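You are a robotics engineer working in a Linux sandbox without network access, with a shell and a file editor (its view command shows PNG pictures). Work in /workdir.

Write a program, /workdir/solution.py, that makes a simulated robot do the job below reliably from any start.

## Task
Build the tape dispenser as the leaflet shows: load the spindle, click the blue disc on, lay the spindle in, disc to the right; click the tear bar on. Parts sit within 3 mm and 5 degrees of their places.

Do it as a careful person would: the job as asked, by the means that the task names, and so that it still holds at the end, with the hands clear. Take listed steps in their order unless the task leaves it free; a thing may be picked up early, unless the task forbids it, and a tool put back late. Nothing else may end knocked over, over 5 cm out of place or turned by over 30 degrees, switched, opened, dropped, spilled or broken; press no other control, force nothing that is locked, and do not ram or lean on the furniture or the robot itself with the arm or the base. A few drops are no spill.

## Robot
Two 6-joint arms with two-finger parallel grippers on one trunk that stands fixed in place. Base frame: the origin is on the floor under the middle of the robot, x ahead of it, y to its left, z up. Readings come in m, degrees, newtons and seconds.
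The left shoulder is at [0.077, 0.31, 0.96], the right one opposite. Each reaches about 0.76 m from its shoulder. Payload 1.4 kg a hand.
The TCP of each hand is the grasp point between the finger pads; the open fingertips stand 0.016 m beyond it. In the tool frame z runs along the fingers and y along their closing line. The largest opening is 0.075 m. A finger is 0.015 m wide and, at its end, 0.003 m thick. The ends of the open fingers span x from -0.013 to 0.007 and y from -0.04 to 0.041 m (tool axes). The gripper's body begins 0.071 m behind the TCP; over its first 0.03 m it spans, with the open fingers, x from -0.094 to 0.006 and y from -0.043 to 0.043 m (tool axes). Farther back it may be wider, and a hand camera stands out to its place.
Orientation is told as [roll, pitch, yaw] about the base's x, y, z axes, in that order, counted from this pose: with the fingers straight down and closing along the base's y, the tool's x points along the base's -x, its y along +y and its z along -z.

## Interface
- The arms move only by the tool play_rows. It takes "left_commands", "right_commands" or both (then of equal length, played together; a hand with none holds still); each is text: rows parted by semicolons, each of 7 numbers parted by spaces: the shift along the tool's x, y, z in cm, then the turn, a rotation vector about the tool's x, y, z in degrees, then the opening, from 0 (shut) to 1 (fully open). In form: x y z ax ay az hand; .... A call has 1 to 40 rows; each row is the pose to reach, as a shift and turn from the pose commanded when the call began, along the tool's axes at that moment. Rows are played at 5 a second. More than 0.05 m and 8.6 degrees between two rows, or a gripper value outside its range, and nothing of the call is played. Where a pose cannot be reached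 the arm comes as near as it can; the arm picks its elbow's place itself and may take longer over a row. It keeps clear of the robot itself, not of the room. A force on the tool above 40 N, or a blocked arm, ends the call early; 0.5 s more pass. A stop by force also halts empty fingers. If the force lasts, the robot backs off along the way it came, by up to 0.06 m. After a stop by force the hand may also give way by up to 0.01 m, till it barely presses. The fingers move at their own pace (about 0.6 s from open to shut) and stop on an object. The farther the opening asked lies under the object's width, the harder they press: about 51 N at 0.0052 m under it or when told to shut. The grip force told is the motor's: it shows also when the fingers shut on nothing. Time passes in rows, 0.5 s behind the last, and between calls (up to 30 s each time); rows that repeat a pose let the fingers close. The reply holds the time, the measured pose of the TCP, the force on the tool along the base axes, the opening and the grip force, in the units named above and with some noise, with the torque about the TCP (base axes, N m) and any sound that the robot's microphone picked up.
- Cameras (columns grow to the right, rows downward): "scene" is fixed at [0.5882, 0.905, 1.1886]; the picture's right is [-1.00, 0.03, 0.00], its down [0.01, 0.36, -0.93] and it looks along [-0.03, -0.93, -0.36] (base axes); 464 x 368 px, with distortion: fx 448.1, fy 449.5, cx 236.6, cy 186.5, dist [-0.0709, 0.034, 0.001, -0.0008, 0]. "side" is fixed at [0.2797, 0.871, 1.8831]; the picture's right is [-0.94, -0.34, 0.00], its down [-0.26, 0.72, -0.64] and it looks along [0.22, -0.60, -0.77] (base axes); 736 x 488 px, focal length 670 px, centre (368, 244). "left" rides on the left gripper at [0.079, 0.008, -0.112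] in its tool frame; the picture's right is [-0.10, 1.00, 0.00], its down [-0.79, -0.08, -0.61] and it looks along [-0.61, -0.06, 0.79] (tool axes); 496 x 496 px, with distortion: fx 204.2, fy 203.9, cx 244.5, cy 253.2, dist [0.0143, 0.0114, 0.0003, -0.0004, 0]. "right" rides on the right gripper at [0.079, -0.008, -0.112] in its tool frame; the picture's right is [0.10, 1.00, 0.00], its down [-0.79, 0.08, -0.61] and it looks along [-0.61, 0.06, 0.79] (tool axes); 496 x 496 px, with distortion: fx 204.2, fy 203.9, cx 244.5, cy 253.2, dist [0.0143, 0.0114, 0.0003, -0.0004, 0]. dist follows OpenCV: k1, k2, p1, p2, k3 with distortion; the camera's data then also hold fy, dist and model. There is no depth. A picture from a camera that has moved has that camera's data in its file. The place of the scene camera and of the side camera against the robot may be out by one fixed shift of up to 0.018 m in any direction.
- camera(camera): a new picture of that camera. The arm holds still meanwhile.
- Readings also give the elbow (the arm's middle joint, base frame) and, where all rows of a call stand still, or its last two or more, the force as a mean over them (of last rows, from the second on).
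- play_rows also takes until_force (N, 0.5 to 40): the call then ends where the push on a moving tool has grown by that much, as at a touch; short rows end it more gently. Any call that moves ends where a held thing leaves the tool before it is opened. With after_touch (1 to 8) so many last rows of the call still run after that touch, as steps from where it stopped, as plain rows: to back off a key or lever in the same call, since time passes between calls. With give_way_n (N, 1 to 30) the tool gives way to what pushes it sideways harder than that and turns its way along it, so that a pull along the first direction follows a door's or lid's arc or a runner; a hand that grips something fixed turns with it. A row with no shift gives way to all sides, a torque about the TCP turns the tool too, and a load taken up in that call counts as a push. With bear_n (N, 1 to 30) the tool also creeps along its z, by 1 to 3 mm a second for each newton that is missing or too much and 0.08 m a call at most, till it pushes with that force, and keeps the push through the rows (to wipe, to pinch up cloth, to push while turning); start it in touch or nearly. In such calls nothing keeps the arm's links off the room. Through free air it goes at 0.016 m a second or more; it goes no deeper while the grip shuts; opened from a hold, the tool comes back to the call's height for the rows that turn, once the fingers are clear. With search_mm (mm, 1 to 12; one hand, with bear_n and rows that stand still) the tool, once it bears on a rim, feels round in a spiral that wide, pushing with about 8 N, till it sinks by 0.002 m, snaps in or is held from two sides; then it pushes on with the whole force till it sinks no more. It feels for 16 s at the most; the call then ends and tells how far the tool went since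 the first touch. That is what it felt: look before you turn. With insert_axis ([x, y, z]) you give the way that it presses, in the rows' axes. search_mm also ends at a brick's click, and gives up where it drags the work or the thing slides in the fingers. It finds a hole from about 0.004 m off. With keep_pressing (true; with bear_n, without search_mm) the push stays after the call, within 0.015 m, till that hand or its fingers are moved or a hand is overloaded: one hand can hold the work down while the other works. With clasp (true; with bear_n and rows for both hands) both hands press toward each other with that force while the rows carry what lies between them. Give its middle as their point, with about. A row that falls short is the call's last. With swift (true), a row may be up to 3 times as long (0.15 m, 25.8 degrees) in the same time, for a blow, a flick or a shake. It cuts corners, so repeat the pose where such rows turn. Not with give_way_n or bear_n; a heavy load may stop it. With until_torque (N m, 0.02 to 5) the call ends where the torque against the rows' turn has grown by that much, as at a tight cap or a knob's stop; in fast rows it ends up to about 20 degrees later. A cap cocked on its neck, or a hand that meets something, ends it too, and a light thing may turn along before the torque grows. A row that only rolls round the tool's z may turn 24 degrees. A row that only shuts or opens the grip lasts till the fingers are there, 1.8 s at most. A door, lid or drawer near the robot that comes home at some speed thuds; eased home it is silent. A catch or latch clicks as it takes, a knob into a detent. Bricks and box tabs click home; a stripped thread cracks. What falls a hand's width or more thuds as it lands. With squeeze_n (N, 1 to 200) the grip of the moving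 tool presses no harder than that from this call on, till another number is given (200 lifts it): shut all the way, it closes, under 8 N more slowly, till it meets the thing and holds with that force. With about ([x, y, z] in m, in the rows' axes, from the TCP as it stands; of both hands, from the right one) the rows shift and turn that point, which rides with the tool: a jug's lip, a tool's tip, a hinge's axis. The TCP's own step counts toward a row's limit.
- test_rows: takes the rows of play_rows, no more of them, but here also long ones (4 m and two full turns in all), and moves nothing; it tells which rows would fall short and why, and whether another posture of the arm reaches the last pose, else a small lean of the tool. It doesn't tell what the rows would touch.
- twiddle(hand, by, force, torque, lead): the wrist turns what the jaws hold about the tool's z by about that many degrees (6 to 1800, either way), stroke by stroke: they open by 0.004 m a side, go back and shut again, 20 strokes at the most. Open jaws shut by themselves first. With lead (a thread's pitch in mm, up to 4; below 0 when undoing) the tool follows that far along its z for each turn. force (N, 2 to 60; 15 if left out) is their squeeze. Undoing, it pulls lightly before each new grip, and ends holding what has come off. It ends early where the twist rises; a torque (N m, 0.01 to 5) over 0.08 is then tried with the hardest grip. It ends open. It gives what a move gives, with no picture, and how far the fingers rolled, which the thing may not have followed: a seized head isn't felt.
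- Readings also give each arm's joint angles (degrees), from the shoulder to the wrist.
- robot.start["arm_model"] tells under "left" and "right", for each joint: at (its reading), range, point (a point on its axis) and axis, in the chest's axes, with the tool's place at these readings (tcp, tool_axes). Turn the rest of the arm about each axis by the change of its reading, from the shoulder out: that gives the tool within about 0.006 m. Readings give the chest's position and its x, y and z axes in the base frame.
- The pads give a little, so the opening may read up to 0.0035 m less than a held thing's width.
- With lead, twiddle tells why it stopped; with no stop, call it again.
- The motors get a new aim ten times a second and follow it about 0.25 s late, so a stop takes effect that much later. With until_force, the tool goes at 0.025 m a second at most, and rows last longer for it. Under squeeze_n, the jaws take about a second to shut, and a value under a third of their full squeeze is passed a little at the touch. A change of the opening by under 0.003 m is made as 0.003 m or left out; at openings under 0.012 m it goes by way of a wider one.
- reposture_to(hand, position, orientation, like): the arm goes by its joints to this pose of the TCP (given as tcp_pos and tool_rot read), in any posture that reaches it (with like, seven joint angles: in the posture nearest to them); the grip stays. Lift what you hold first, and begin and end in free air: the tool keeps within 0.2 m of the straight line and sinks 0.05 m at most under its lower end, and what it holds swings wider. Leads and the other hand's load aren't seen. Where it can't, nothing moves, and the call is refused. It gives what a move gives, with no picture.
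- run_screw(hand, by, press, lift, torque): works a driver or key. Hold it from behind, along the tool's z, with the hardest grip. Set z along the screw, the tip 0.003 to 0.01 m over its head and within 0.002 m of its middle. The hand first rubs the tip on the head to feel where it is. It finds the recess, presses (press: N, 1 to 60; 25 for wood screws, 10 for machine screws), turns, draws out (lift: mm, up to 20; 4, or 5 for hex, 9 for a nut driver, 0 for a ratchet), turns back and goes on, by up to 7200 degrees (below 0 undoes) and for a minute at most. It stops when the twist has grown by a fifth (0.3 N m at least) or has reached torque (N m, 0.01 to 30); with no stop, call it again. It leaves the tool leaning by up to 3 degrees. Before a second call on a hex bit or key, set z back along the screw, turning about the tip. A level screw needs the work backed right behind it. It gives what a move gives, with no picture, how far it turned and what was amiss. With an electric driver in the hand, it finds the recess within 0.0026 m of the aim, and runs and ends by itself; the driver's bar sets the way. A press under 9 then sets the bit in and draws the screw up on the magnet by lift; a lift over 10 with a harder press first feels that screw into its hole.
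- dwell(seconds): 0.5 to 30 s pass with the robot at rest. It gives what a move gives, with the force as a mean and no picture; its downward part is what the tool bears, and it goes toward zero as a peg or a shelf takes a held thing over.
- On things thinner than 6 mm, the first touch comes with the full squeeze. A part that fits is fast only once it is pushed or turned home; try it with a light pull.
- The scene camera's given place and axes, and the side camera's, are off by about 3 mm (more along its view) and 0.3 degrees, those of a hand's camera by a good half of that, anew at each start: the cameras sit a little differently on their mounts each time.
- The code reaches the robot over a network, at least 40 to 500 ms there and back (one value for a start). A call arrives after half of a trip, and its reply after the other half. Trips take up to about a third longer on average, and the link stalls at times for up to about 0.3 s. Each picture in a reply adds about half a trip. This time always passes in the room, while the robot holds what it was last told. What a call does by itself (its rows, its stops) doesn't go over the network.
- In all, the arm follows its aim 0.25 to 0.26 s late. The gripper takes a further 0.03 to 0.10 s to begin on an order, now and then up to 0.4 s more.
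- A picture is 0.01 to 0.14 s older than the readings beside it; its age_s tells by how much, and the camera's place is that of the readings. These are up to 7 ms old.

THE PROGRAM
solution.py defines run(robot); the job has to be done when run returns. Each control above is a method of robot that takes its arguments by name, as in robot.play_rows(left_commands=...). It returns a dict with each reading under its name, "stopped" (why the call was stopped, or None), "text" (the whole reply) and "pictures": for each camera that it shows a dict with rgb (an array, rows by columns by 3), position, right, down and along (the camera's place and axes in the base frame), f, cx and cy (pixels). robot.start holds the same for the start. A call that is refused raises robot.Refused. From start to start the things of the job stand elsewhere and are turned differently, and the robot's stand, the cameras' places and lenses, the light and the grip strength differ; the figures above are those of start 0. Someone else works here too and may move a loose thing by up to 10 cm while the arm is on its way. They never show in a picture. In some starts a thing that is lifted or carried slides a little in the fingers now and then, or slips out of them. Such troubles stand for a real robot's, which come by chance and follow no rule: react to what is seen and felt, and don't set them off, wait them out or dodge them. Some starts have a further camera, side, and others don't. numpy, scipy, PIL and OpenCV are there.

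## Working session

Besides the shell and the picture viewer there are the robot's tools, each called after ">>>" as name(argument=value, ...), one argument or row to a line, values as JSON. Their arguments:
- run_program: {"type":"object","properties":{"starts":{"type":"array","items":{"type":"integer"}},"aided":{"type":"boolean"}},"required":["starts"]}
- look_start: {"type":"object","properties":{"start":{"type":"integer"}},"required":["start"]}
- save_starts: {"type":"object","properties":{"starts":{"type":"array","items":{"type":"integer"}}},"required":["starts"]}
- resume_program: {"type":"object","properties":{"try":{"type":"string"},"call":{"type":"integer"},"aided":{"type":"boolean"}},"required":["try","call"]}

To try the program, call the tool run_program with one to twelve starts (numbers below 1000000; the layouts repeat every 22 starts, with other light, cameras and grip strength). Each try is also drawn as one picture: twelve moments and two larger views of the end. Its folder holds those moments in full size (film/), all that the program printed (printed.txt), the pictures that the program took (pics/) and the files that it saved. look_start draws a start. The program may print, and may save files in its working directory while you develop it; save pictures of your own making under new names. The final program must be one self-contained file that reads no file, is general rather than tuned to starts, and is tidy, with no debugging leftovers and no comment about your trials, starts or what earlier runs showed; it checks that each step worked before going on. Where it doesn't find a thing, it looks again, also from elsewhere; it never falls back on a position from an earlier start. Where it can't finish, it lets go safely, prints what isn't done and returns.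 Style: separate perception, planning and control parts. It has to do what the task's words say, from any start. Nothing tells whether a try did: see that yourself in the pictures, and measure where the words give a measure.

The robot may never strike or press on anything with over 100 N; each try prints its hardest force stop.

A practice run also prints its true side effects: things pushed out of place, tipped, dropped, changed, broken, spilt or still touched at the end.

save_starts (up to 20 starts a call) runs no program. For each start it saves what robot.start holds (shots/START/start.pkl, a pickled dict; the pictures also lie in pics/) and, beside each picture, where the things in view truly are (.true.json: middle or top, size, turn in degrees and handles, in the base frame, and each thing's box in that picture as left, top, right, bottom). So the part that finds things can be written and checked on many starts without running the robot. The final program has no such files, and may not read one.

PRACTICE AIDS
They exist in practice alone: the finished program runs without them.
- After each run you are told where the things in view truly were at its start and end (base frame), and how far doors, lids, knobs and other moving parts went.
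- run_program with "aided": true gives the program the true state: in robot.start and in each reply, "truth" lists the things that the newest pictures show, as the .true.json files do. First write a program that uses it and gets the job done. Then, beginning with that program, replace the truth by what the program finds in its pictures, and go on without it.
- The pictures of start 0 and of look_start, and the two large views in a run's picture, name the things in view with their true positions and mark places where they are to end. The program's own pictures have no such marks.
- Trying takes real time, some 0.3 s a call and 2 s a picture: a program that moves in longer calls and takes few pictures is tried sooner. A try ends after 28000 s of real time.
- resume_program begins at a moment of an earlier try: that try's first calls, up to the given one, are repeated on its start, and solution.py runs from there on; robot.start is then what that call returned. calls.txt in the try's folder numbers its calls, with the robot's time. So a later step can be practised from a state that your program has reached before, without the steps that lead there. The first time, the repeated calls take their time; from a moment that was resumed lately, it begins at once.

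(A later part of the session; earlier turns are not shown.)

View /workdir/v/b.png

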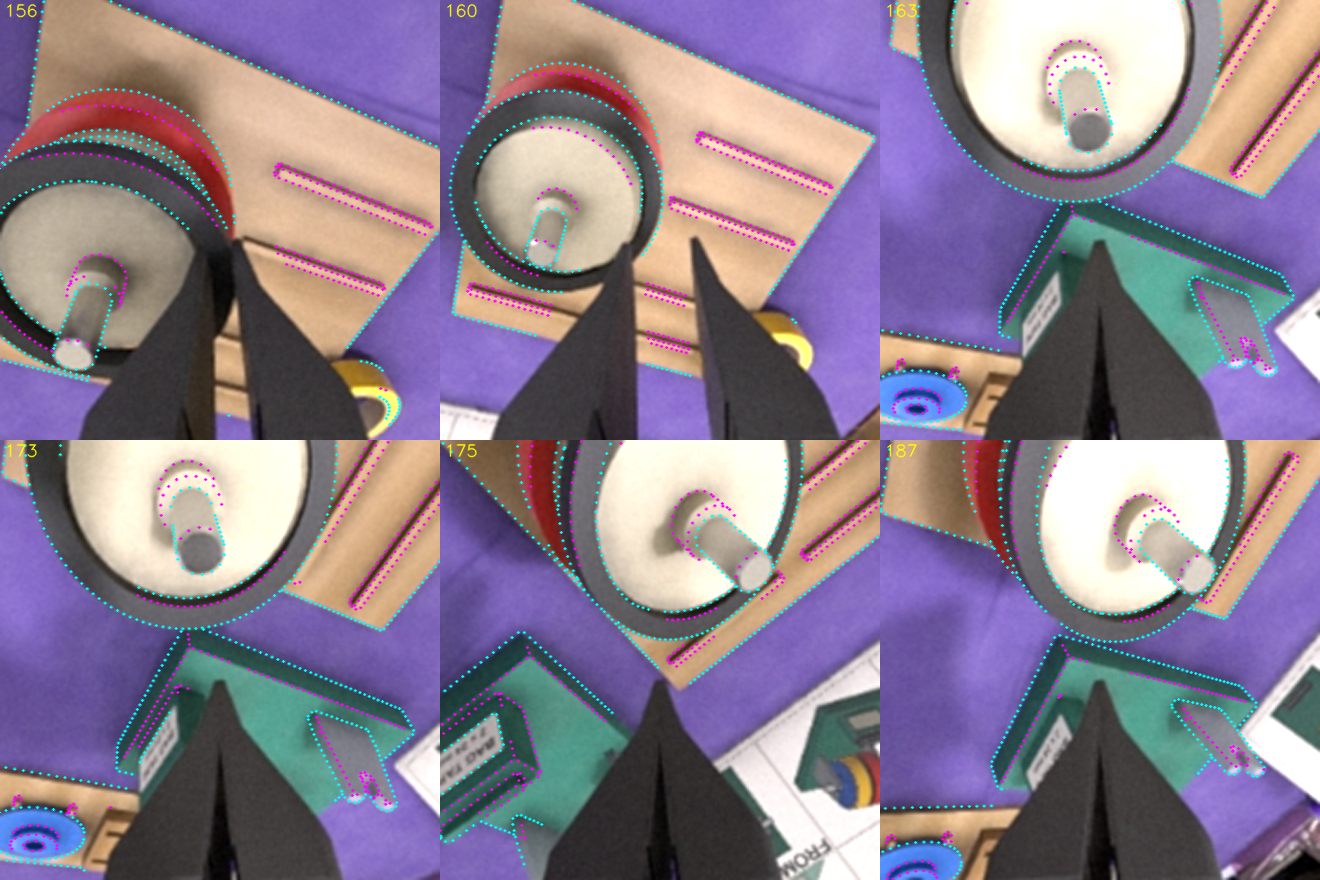

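```bash
cd /workdir; f(){ sed -n "/^ *$2 /,/^ *$3 /p" runs/027_start$1/dev.txt | sed -E 's/ look (.) [0-9.]+s/ \1/; s/ +/ /g; s/\[ /[/g' | cut -c1-120; }; f 24 68 109; echo; f 26 245 275; sed -n '/STEP ridge #0/,/STEP ridge #1/p' runs/027_start26/dev.txt | cut -c1-130
```

```text
 68 r base 173/0.88 second plate 39/0.89 true-est [-4.2 1.9 0.4] low 801 tilt 1/1
 68 seen off [-2.3 -0.6 39.7] rot [-0.8 -0.1 0.1] F [-0.8 -0.2 1.4]
 71 r base 195/0.87 second plate 41/0.85 true-est [-5.1 2.1 0.9] low 783 tilt 9/10
 71 seen off [7.1 -2.3 20.9] rot [-0.1 -10.3 0.1] F [-0.7 -1.9 0.1]
 74 r base 190/0.88 second plate 36/0.88 true-est [-5.3 1.8 0.9] low 783 tilt 9/10
 74 seen off [5. 1. 21.] rot [-0.1 -9.8 0.2] F [1.2 1.2 0.8]
 77 r base 192/0.88 second plate 39/0.87 true-est [-4.9 2.1 0.9] low 781 tilt 9/10
 77 seen off [3.7 0.2 18.9] rot [0.1 -9.9 -0.1] F [1.4 2.2 -2.6]
 78 go 12.9 off [3.9 -0.3 12.7] rot [0.2 -10.2 -0.2] F [-0.2 1.1 0.9]
 79 r base 199/0.88 second plate 37/0.86 true-est [-5.4 1.6 0.9] low 775 tilt 9/10
 79 seen off [4.7 -0.2 13.8] rot [0.3 -10.4 -0.1] F [-0.2 1.1 0.9]
 80 go 10.5 off [3.7 1. 12.8] rot [0.4 -10.1 0.3] F [-3.8 -4.7 -0.2]
 81 r base 198/0.88 second plate 38/0.88 true-est [-4.9 2. -0.1] low 775 tilt 9/9
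 81 seen off [4.4 0.5 14. ] rot [0.5 -9.5 0.1] F [-3.8 -4.7 -0.2]
 82 go 17.0 off [4.2 -0. 17.3] rot [0.2 -9.9 -0. ] F [2. 2. -2.1]
 85 r base 202/0.89 second plate 39/0.87 true-est [-4.5 2.4 1.4] low 779 tilt 10/10
 85 seen off [4.9 -0.4 17.2] rot [-0.1 -10.5 -0.1] F [-1.4 -2.5 -1.4]
 86 go 11.2 off [5.4 0.3 12.9] rot [-0.1 -10.2 0.4] F [-3.9 -4.9 0.4]
 87 r base 200/0.88 second plate 40/0.88 true-est [-4.9 1.6 1.3] low 775 tilt 9/10
 87 seen off [5.1 0.2 13.4] rot [-0.1 -10.2 0.4] F [-3.9 -4.9 0.4]
 88 go 13.4 off [0.9 0.3 15.6] rot [0.3 -11.1 -0.4] F [5.5 5.6 -1.7]
 89 go 10.9 off [1.4 3.6 18.3] rot [0.7 -6.6 0. ] F [-0.1 0.6 6.3]
 90 go 8.4 off [1.1 6. 18.3] rot [1.1 -1.3 -0.1] F [-2.5 -2.6 6.9]
 91 r base 179/0.86 second plate 37/0.83 true-est [-4.8 2.3 1. ] low 780 tilt 1/2
 91 seen off [2.3 6.2 18.9] rot [1. -1.7 -0.2] F [-2.5 -2.6 6.9]
 92 go 12.9 off [2.2 4.3 17.8] rot [0.8 -0.6 0.1] F [-2.9 -2.8 1.9]
 93 r base 182/0.86 second plate 37/0.86 true-est [-4.8 1.6 1.1] low 780 tilt 1/1
 93 seen off [1.9 4.6 18.7] rot [0.8 -0.3 0.1] F [-2.9 -2.8 1.9]
SETBACK the second plate sticks on its way in
CHECKPOINT 95 STEP left slot #1 t=245s
PLAN second plate right cost 0.5 pitch 30 w 8 
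 97 r base 170/0.88 second plate 39/0.90 true-est [-4.5 1.4 1. ] low 803 tilt 1/0
 97 seen off [-2.3 -1.8 41.8] rot [-0.2 0.3 -0.1] F [4.1 5.4 -0.4]
 99 r base 194/0.88 second plate 39/0.86 true-est [-4.7 1.7 1.2] low 781 tilt 9/10
 99 seen off [4.6 -0.8 19.4] rot [0.1 -10. 0.4] F [4.3 5.8 -1. ]
100 go 13.4 off [4.9 0.2 15.1] rot [0. -9.9 0.1] F [-1.8 -2.8 0.6]
101 go 10.5 off [5. 0.7 12.4] rot [0. -10.1 0.1] F [-1.2 -2.8 1.1]
102 r base 199/0.88 second plate 39/0.85 true-est [-5.1 1.7 1.2] low 775 tilt 9/10
102 seen off [5.4 0.4 13.3] rot [0.2 -10.4 0.1] F [-1.2 -2.8 1.1]
103 go 13.3 off [0.7 1. 15.2] rot [0. -11.3 -0.3] F [5. 4.8 -1.4]
104 go 10.8 off [1. 4.9 17.2] rot [0.5 -6.3 -0.1] F [-0.7 -0.6 2.9]
105 go 8.3 off [1. 5.4 16.8] rot [0.9 -1.5 -0.1] F [-4.7 -5.7 4.3]
106 r base 184/0.86 second plate 36/0.84 true-est [-4.8 1.8 0.6] low 780 tilt 1/1
106 seen off [1.5 5.4 19.2] rot [0.8 -1. -0.2] F [-4.7 -5.7 4.3]
107 go 13.2 off [2.4 4.5 19. ] rot [0.8 -0.8 0.1] F [0.2 1.3 3.6]
108 r base 185/0.87 second plate 36/0.85 true-est [-4.5 2.2 0.7] low 780 tilt 1/1
108 seen off [1.8 4.8 19.1] rot [0.8 -0.5 0.1] F [0.2 1.3 3.6]
SETBACK the second plate sticks on its way in
CHECKPOINT 110 STEP left slot #2 t=286s
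PLAN second plate right cost 0.5 pitch 30 w 8 
112 r base 166/0.87 second plate 37/0.89 true-est [-4.6 1.3 0.5] low 807 tilt 0/1
112 seen off [2.1 0.9 45.3] rot [-0.1 -1.1 -0.2] F [-0.2 0.2 1. ]
115 r base 190/0.88 second plate 39/0.87 true-est [-4.6 1.2 1.1] low 783 tilt 9/10
115 seen off [5.9 0.5 21.4] rot [0.2 -10.4 0.3] F [-2.6 -5.2 -1.1]
116 go 15.4 off [6.3 0.9 16.9] rot [0.1 -10.2 -0.2] F [-1.3 -1.6 0.8]
117 go 10.9 off [5.4 0.3 12. ] rot [-0. -10.1 0.1] F [-0.1 0.4 1.5]
118 r base 199/0.89 second plate 39/0.87 true-est [-5.9 1.2 0.4] low 774 tilt 9/10
118 seen off [5.8 0.4 13.2] rot [0. -10. 0.1] F [-0.1 0.4 1.5]
119 go 13.2 off [2. 0.8 14.3] rot [0.1 -11.4 -0.5] F [5.8 5.5 -1.4]
120 go 10.7 off [0. 1.9 15.2] rot [0.3 -6.2 -0.2] F [-3.2 -5.7 -0.6]
121 go 8.2 off [-0.3 1.1 11.3] rot [0. -1.3 -0.2] F [-1.8 -3. 0.5]
122 r base 191/0.87 second plate 30/0.89 true-est [-5.4 2.1 0.8] low 773 tilt 1/1
122 seen off [0.9 0.1 11.9] rot [-0.2 -1.4 -0.4] F [-1.8 -3. 0.5]
123 go 5.9 off [1.3 -0.2 9.1] rot [-0.2 -0.4 -0.1] F [-2.6 -3.6 0.9]
124 go 3.1 off [1.4 -0.1 4.1] rot [-0.1 -0.5 -0.1] F [1.7 1.9 0.8]
125 go 0.5 off [1.2 0. 2.5] rot [0.1 -0.4 -0.1] F [1.5 1.8 1. ]
126 r base 190/0.88 second plate 28/0.90 true-est [-5.2 2. 0.5] low 764 tilt 0/0
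126 seen off [0.9 0.3 2.3] rot [0.1 -0.5 -0. ] F [1.5 1.8 1. ]
130 r second plate 63/0.71 true-est [-6.3 1.2 0.2] low 762 tilt 0/0
INSPECT second plate off [0.1 0.1 0.5 0.1 0.3 0.4] sd [0.7 0.2 0.7 0.3 0.8 0.5]
CHECKPOINT 130 STEP right slot #0 t=339s
PLAN first plate right cost 0.6 pitch 10 w 8 
132 r first plate 46/0.89 true-est [-3. 2.8 0.8] low 758 tilt 0/0
134 r first plate 51/0.85 true-est [-2.6 2.9 0.7] low 758 tilt 0/0
138 r first plate 22/0.90 true-est [-2.6 2.3 0.4] low 758 tilt 0/0
140 r first plate 34/0.89 true-est [-2.6 2.3 0.3] low 808 tilt 0/1
142 r base 226/0.84 first plate 33/0.85 true-est [-3.7 1.6 0.4] low 807 tilt 1/0
142 seen off [0.6 -0.9 45.1] rot [-0.5 -0. 0.2] F [-6.3 -5.3 -1.8]
145 r base 248/0.82 first plate 34/0.80 true-est [-3.1 2. 1.3] low 781 tilt 11/10
145 seen off [4. -0.5 18.9] rot [0.1 -10.4 -0.1] F [2.9 2.9 -1.3]
146 go 12.9 off [6.1 0.5 14.2] rot [0. -10.2 -0. ] F [-2.5 -1.9 1.1]
147 go 10.5 off [4.9 0.3 9.9] rot [0.1 -10. 0.1] F [-1.1 -0.7 1.5]
148 r base 243/0.82 first plate 36/0.78 true-est [-3.2 2.2 0.9] low 773 tilt 10/10
148 seen off [6.1 0. 11.4] rot [0.2 -10.1 -0. ] F [-1.1 -0.7 1.5]
149 go 11.4 off [1.1 0.1 13. ] rot [0.3 -11.2 -0.1] F [5.2 3.2 -1.2]
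150 go 8.9 off [0. 0.6 9.2] rot [0.3 -6. -0.1] F [-5.5 -4.2 -0.4]
151 go 6.4 off [-1.4 0.7 7.1] rot [0.1 -0.9 -0.1] F [-6. -5.1 -0.2]
152 r base 248/0.83 first plate 30/0.85 true-est [-3.5 1.8 0.4] low 770 tilt 1/2
152 seen off [2.3 -0.1 9. ] rot [-0. -2.5 -0.4] F [-6. -5.1 -0.2]
153 go 3.0 off [1.7 -0.1 3.8] rot [-0. -0.5 -0.1] F [-7. -5. -0.3]
154 go 0.5 off [1.4 0.1 2.4] rot [0.1 -0.3 -0.1] F [0.9 0.6 1.4]
155 r base 247/0.84 first plate 25/0.88 true-est [-4. 1.6 0.6] low 764 tilt 1/0
155 seen off [2.1 -0. 2.7] rot [0.1 -0.3 -0.1] F [0.9 0.6 1.4]
159 r first plate 63/0.87 true-est [-2.8 1.3 0.3] low 762 tilt 0/1
INSPECT first plate off [0.1 -0. -0. -0.1 0.8 -0. ] sd [0.7 0.3 1.1 0.3 0.6 0.4]
CHECKPOINT 159 STEP red roll #0 t=412s
PLAN red roll left cost 4.5 pitch 10 w 10 
162 l red roll 206/0.62 true-est [-3.2 -1.3 -0.4] low 747 tilt 12/12
164 l red roll 210/0.66 true-est [-1.9 -1.3 -0.5] low 747 tilt 12/12
168 l red roll 186/0.64 true-est [-0.9 -0.9 -1.2] low 747 tilt 14/14
170 l red roll 190/0.67 true-est [-1. -0.7 -0.7] low 795 tilt 14/14
172 l spindle 99/0.69 red roll 223/0.64 true-est [-1.3 -0.4 -0.8] low 892 tilt 1/1
172 seen off [0.5 1.2 85.8] rot [0.3 -0.1 -0.5] F [-0.5 0.4 1.1]
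174 l spindle 98/0.67 red roll 216/0.62 true-est [-1.3 -0. -0.7] low 870 tilt 0/0
174 seen off [0.1 -1. 63.6] rot [0.2 -0.2 0.1] F [0.1 0.2 1.6]
175 go 57.6 off [-0.7 -0.2 56.6] rot [0.1 -0.1 0.1] F [-0.3 -0.5 1.1]
176 go 50.6 off [-0.2 0.2 50.1] rot [-0.1 -0.1 0.1] F [-0.3 -0.7 1.2]
177 l spindle 93/0.64 red roll 185/0.65 true-est [-1.1 -0.3 -1.1] low 857 tilt 0/0
177 seen off [-0.4 0.5 50.1] rot [0.1 -0.1 0.1] F [-0.3 -0.7 1.2]
181 l red roll 117/0.66 true-est [-0.8 -0.1 -1. ] low 807 tilt 0/1
INSPECT red roll off [-0.4 0.3 0.1 -0.9 -0.2 -0. ] sd [0.4 0.2 0.9 0.7 0.7 1. ]
CHECKPOINT 181 STEP spacer #0 t=480s
PLAN spacer left cost 3.0 pitch 0 w 8 
183 l spacer 160/0.62 true-est [0.2 -0.5 0.5] low 766 tilt 0/0
185 l spacer 172/0.66 true-est [0.6 -0.4 0.5] low 766 tilt 0/0
191 l spacer 158/0.59 true-est [-0.7 -1.5 1.8] low 767 tilt 0/1
193 l spacer 162/0.83 true-est [-0.7 -1.4 1.3] low 815 tilt 0/1
195 l spindle 144/0.57 spacer 162/0.84 true-est [-1.3 -0.3 0.3] low 896 tilt 1/0
195 seen off [-1.5 -0. 63.7] rot [0.1 -0.3 -0.2] F [-0.6 0.1 1.5]
197 l spindle 140/0.57 spacer 156/0.69 true-est [-0.5 -1.1 0.5] low 871 tilt 1/1
197 seen off [0.3 1.2 39.6] rot [0.1 0.2 0.2] F [-0.6 -0. 1. ]
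199 l spindle 141/0.56 spacer 156/0.69 true-est [-0.5 -0.7 0.5] low 871 tilt 1/1
199 seen off [0.3 0.8 39.6] rot [0.1 0.2 0. ] F [0.4 0.1 -1.5]
200 go 33.7 off [0.5 0.2 33.6] rot [0.2 0.2 0. ] F [0.6 0. 3.2]
201 l spindle 141/0.56 spacer 155/0.66 true-est [-0.9 -1. 0.6] low 865 tilt 1/1
201 seen off [0.5 -0.1 33.5] rot [0.3 0.4 -0.1] F [0.6 0. 3.2]
205 l spacer 88/0.82 true-est [0.6 -0.2 -1.3] low 831 tilt 0/1
INSPECT spacer off [0.3 0.1 0.6 0.4 0.2 0. ] sd [0.2 0.2 0.9 1.1 1.4 1. ]
CHECKPOINT 205 STEP yellow roll #0 t=545s
PLAN yellow roll left cost 4.5 pitch 10 w 10 
207 l yellow roll 165/0.78 true-est [0.3 -1.1 0.8] low 766 tilt 0/1
209 l yellow roll 178/0.80 true-est [0.4 -1.2 0.8] low 766 tilt 0/1
214 l yellow roll 161/0.74 true-est [0.5 -0.6 1.4] low 767 tilt 1/1
 ! 215 {'stopped': 'stopped in row 8 (left hand): the held thing left the tool; the commanded pose is now the measured o
SETBACK the left arm stopped: stopped in row 8 (left hand): the held thing left the tool; the commanded pose is now the 
CHECKPOINT 218 STEP yellow roll #1 t=575s
221 l yellow roll 56/0.71 true-est [-12.5 -4.8 14.8] low 766 tilt 0/0
CHECKPOINT 221 STEP yellow roll #2 t=581s
PLAN yellow roll left cost 5.6 pitch 10 w 10 
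223 l yellow roll 173/0.53 true-est [-2.6 -1.2 4.4] low 766 tilt 0/1
225 l yellow roll 183/0.80 true-est [0.1 -0.7 1. ] low 766 tilt 0/0
230 l yellow roll 162/0.75 true-est [0.3 -1.1 1.5] low 766 tilt 1/1
232 l yellow roll 197/0.72 true-est [0.5 -1.3 0.7] low 813 tilt 1/1
234 l spindle 131/0.67 yellow roll 223/0.66 true-est [-0.3 0.3 -0.1] low 894 tilt 1/1
234 seen off [-0.1 -0.2 53.6] rot [0.4 0.1 0.1] F [0.3 -0.1 1.3]
236 l spindle 113/0.58 yellow roll 217/0.63 true-est [0.6 -0.4 -0.2] low 870 tilt 0/1
236 seen off [-0.7 0.6 29.7] rot [0.2 0.3 0.1] F [-0.7 -0.4 1.2]
237 go 23.7 off [-0.1 0.4 22.8] rot [0. -0.1 -0. ] F [0.1 0. 1.2]
238 go 16.8 off [0.1 -0.2 16. ] rot [0.1 0.1 -0.1] F [-0.3 0.6 1. ]
239 l spindle 97/0.63 yellow roll 185/0.69 true-est [0.7 0.1 -0.6] low 857 tilt 0/1
239 seen off [0.2 -0.1 16.2] rot [0.1 0.1 -0.1] F [-0.3 0.6 1. ]
243 l yellow roll 178/0.61 true-est [-0. -0.6 -0.6] low 841 tilt 0/0
INSPECT yellow roll off [0.2 0.5 0.2 -0.3 -0.1 -0. ] sd [0.4 0.2 0.7 0.5 0.4 1. ]
CHECKPOINT 243 STEP boss #0 t=643s
PLAN disc left cost 3.6 pitch 30 w 42 
245 l disc 99/0.71 true-est [0. 0.8 1.4] low 766 tilt 0/0
247 l disc 107/0.72 true-est [-0.1 0.8 1.4] low 766 tilt 0/0
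251 l disc 104/0.67 true-est [0.3 0.3 1.3] low 766 tilt 0/0
253 l disc 104/0.72 true-est [-0.8 0.6 1. ] low 813 tilt 0/0
255 l spindle 217/0.69 disc 104/0.69 true-est [-0.1 -0. -0. ] low 932 tilt 1/1
255 seen off [-2.5 0.8 65.8] rot [0.6 0.8 -0.1] F [2.8 -1.8 0.9]
258 l spindle 192/0.71 disc 104/0.67 true-est [-0.3 -0.3 -0.6] low 908 tilt 0/1
258 seen off [-1.1 0.5 41.4] rot [-0.4 0.4 0.1] F [1.3 -1.1 -0.6]
260 l spindle 192/0.72 disc 104/0.66 true-est [0.3 -0.6 -0.1] low 907 tilt 0/1
260 seen off [-0.6 0.7 41. ] rot [0.3 0.3 0.1] F [-1.4 1.4 -1.8]
261 go 35.0 off [-0.2 0.4 33.7] rot [0.2 -0. -0. ] F [0.2 -0. 1.6]
262 go 27.7 off [0. 0.1 27.4] rot [-0.2 -0.2 -0. ] F [0.3 -0.8 1.4]
263 go 21.4 off [-0.2 -0.3 21.6] rot [-0.1 -0. -0.1] F [-0.3 0.5 1.5]
264 go 15.6 off [0.6 -0.8 14. ] rot [-0. 0.1 -0.1] F [1.1 -0.3 1.2]
265 go 8.0 off [4.1 -1.6 13.1] rot [-0.2 -0.7 0.4] F [-3. 1.1 10.4]
266 l spindle 214/0.61 disc 101/0.37 true-est [1.7 0.5 1.8] low 876 tilt 3/4
266 seen off [3.3 -1.5 10. ] rot [-1.4 -4.3 0.3] F [-3. 1.1 10.4]
267 go 4.5 off [4.3 -2.4 11.5] rot [-0.4 -1.1 0.1] F [-4.7 0.9 8.4]
268 l spindle 209/0.61 disc 102/0.38 true-est [1.7 -0.4 1.6] low 873 tilt 6/0
268 seen off [2.8 -1.3 9.2] rot [-0. -0.3 0.6] F [-4.7 0.9 8.4]
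269 go 12.2 off [-0.9 -1.3 12.6] rot [-0.2 0. -0.1] F [2.9 -0.6 -0.8]
272 l spindle 198/0.60 disc 105/0.35 true-est [0. -0.1 -0.4] low 875 tilt 7/1
272 seen off [0. 1.2 13.2] rot [0.6 -0.1 -0.6] F [2.7 -1.7 0.3]
274 l spindle 200/0.62 disc 103/0.35 true-est [0.2 -0.5 0.4] low 874 tilt 6/1
274 seen off [0.6 0.3 12.4] rot [-0. 0.4 0.4] F [-0.2 -0.6 1.5]
275 go 6.4 off [0.3 -0.6 7.5] rot [-0.3 -0. 0.2] F [0.4 0.4 1.9]
276 go 4.5 off [0.3 -0.3 5.1] rot [-0.3 -0.2 0.1] F [-0.4 -0.3 1.9]
277 l spindle 168/0.65 disc 103/0.37 true-est [-0.4 -1. -0.5] low 868 tilt 6/0
277 seen off [0.2 -0.2 5.3] rot [-0.4 -0.5 0.1] F [-0.4 -0.3 1.9]
278 go 0.5 off [4.9 -3. 2.6] rot [-0.6 -1.3 0.1] F [-1. 0.5 2.9]
279 l spindle 159/0.56 disc 110/0.69 true-est [-0. -0.4 -0.2] low 865 tilt 5/4
279 seen off [0.3 -0.7 0.8] rot [0. 0.8 -1.6] F [-1. 0.5 2.9]
280 move l at [340.9 204.6 892.8] miss [0.1 0.4 -1.9 0.4 0.4 -0. ] F [1.1 0.3 9.6] w 40.7
281 move l at [339. 204.4 892.5] miss [1.9 0.6 -1.5 -0.3 -0.4 0.1] F [-0.3 0.8 14.4] w 40.7
282 move l at [336.3 205.8 891.4] miss [4.7 -0.7 -0.5 -0. -1.3 0. ] F [-1.2 0.1 16.5] w 40.7
283 move l at [332.5 207.1 889.3] miss [8.5 -2. 1.7 -0.3 -2.1 0. ] F [1.8 0.1 17.6] w 40.7
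 ! 284 {'heard': 'snap'}
284 move l at [329. 207.2 886.8] miss [12. -2.1 4.2 -0.6 -2.9 0.2] F [4.4 -0.3 17.3] w 40.7
288 l disc 62/0.78 true-est [-2.2 -0.2 2.8] low 867 tilt 0/0
INSPECT not snapped disc spindle off [-0.8 0.3 -4.4 -2.3 -2.9 -0.2] sd [0.6 0.2 0.6 0.5 0.4 1. ]
CHECKPOINT 288 STEP boss #1 t=802s
PLAN disc left cost 7.5 pitch 10 w 42 
290 l disc 75/0.74 true-est [-0.7 -0.6 1.8] low 867 tilt 0/1
292 l disc 65/0.79 true-est [-0.3 -0.6 1.6] low 867 tilt 0/0
296 l disc 58/0.74 true-est [-0. -0.9 1.4] low 867 tilt 0/0
298 l disc 98/0.84 true-est [-0.3 -0.4 1.2] low 915 tilt 1/1
300 l spindle 145/0.05 disc 110/0.61 MISSED {'spindle'} true-est [-0.9 -0.2 0.8] low 979 tilt 1/1
SETBACK the spindle isn't where it was
CHECKPOINT 301 STEP boss #2 t=856s
303 l spindle 94/0.12 disc 110/0.63 MISSED {'spindle'} true-est [-0.6 -0.2 0.5] low 1038 tilt 12/12
306 r spindle 36/0.02 MISSED {'spindle'} true-est [-93.1 238.4 114.2] low 919 tilt 9/1
309 l spindle 172/0.01 disc 110/0.60 MISSED {'roll board', 'spindle'} true-est [-0.8 0. 1.1] low 996 tilt 1/1
312 r spindle 33/0.02 MISSED {'spindle'} true-est [-91.1 233.4 114.1] low 919 tilt 9/1
315 l spindle 170/0.01 disc 110/0.59 MISSED {'roll board', 'spindle'} true-est [0. -1.5 0.3] low 985 tilt 3/3
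318 r spindle 0/0.00 true-est [-92.2 233.4 117.3] low 922 tilt 9/1
321 l spindle 53/0.02 disc 110/0.64 MISSED {'spindle'} true-est [-0.8 0.2 1.5] low 967 tilt 11/12
324 r spindle 13/0.01 true-est [-91.2 235.4 114.2] low 919 tilt 9/1
SETBACK can't see the spindle
CHECKPOINT 325 STEP boss #3 t=1086s
328 l disc 110/0.64 true-est [-1.4 0.3 -0. ] low 1036 tilt 11/11
331 r 
334 l disc 110/0.62 true-est [-0.9 -0.6 1.2] low 997 tilt 1/1
337 r 
340 l disc 110/0.58 true-est [-0.1 -1. 0.9] low 986 tilt 3/3
343 r 
346 l disc 110/0.65 true-est [-0.5 -0.8 0.3] low 967 tilt 11/11
349 r 
SETBACK can't see the spindle
CHECKPOINT 350 STEP boss #4 t=1336s
353 l disc 110/0.63 true-est [-1.1 -0.2 -0.2] low 1037 tilt 11/11
356 r 
359 l disc 110/0.61 true-est [-0.6 -0.9 1.7] low 998 tilt 1/1
362 r 
365 l disc 110/0.59 true-est [-1. -0.9 0.8] low 985 tilt 3/3
368 r 
371 l disc 110/0.66 true-est [-0.9 -0.5 0.3] low 968 tilt 11/11
374 r 
SETBACK can't see the spindle
 ! 377 {'stopped': 'stopped in row 14 (left hand): the force on the tool passed its limit at 57 N
SETBACK the left arm stopped: stopped in row 14 (left hand): the force on the tool passed its limit at 57 N (the reading
 ! 381 {'stopped': 'stopped in row 5 (left hand): the force on the tool passed its limit at 49 N
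SETBACK the left arm stopped: stopped in row 5 (left hand): the force on the tool passed its limit at 49 N (the readings
END t=1646s

CHECKPOINT 303 STEP ridge #0 t=833s
PLAN tear bar left cost 12.2 pitch 80 w 70 
308 look l 0.8s tear bar 70/0.67  true-est [6.6 0.2 0.8] low 750 tilt 90/89
310 look l 0.7s tear bar 70/0.67  true-est [6.6 0.2 0.8] low 750 tilt 90/89
316 play_rows REFUSED row 1 steps farther than a row can; nothing moved
SETBACK row 1 steps farther than a row can; nothing moved
CHECKPOINT 317 STEP ridge #1 t=863s
```

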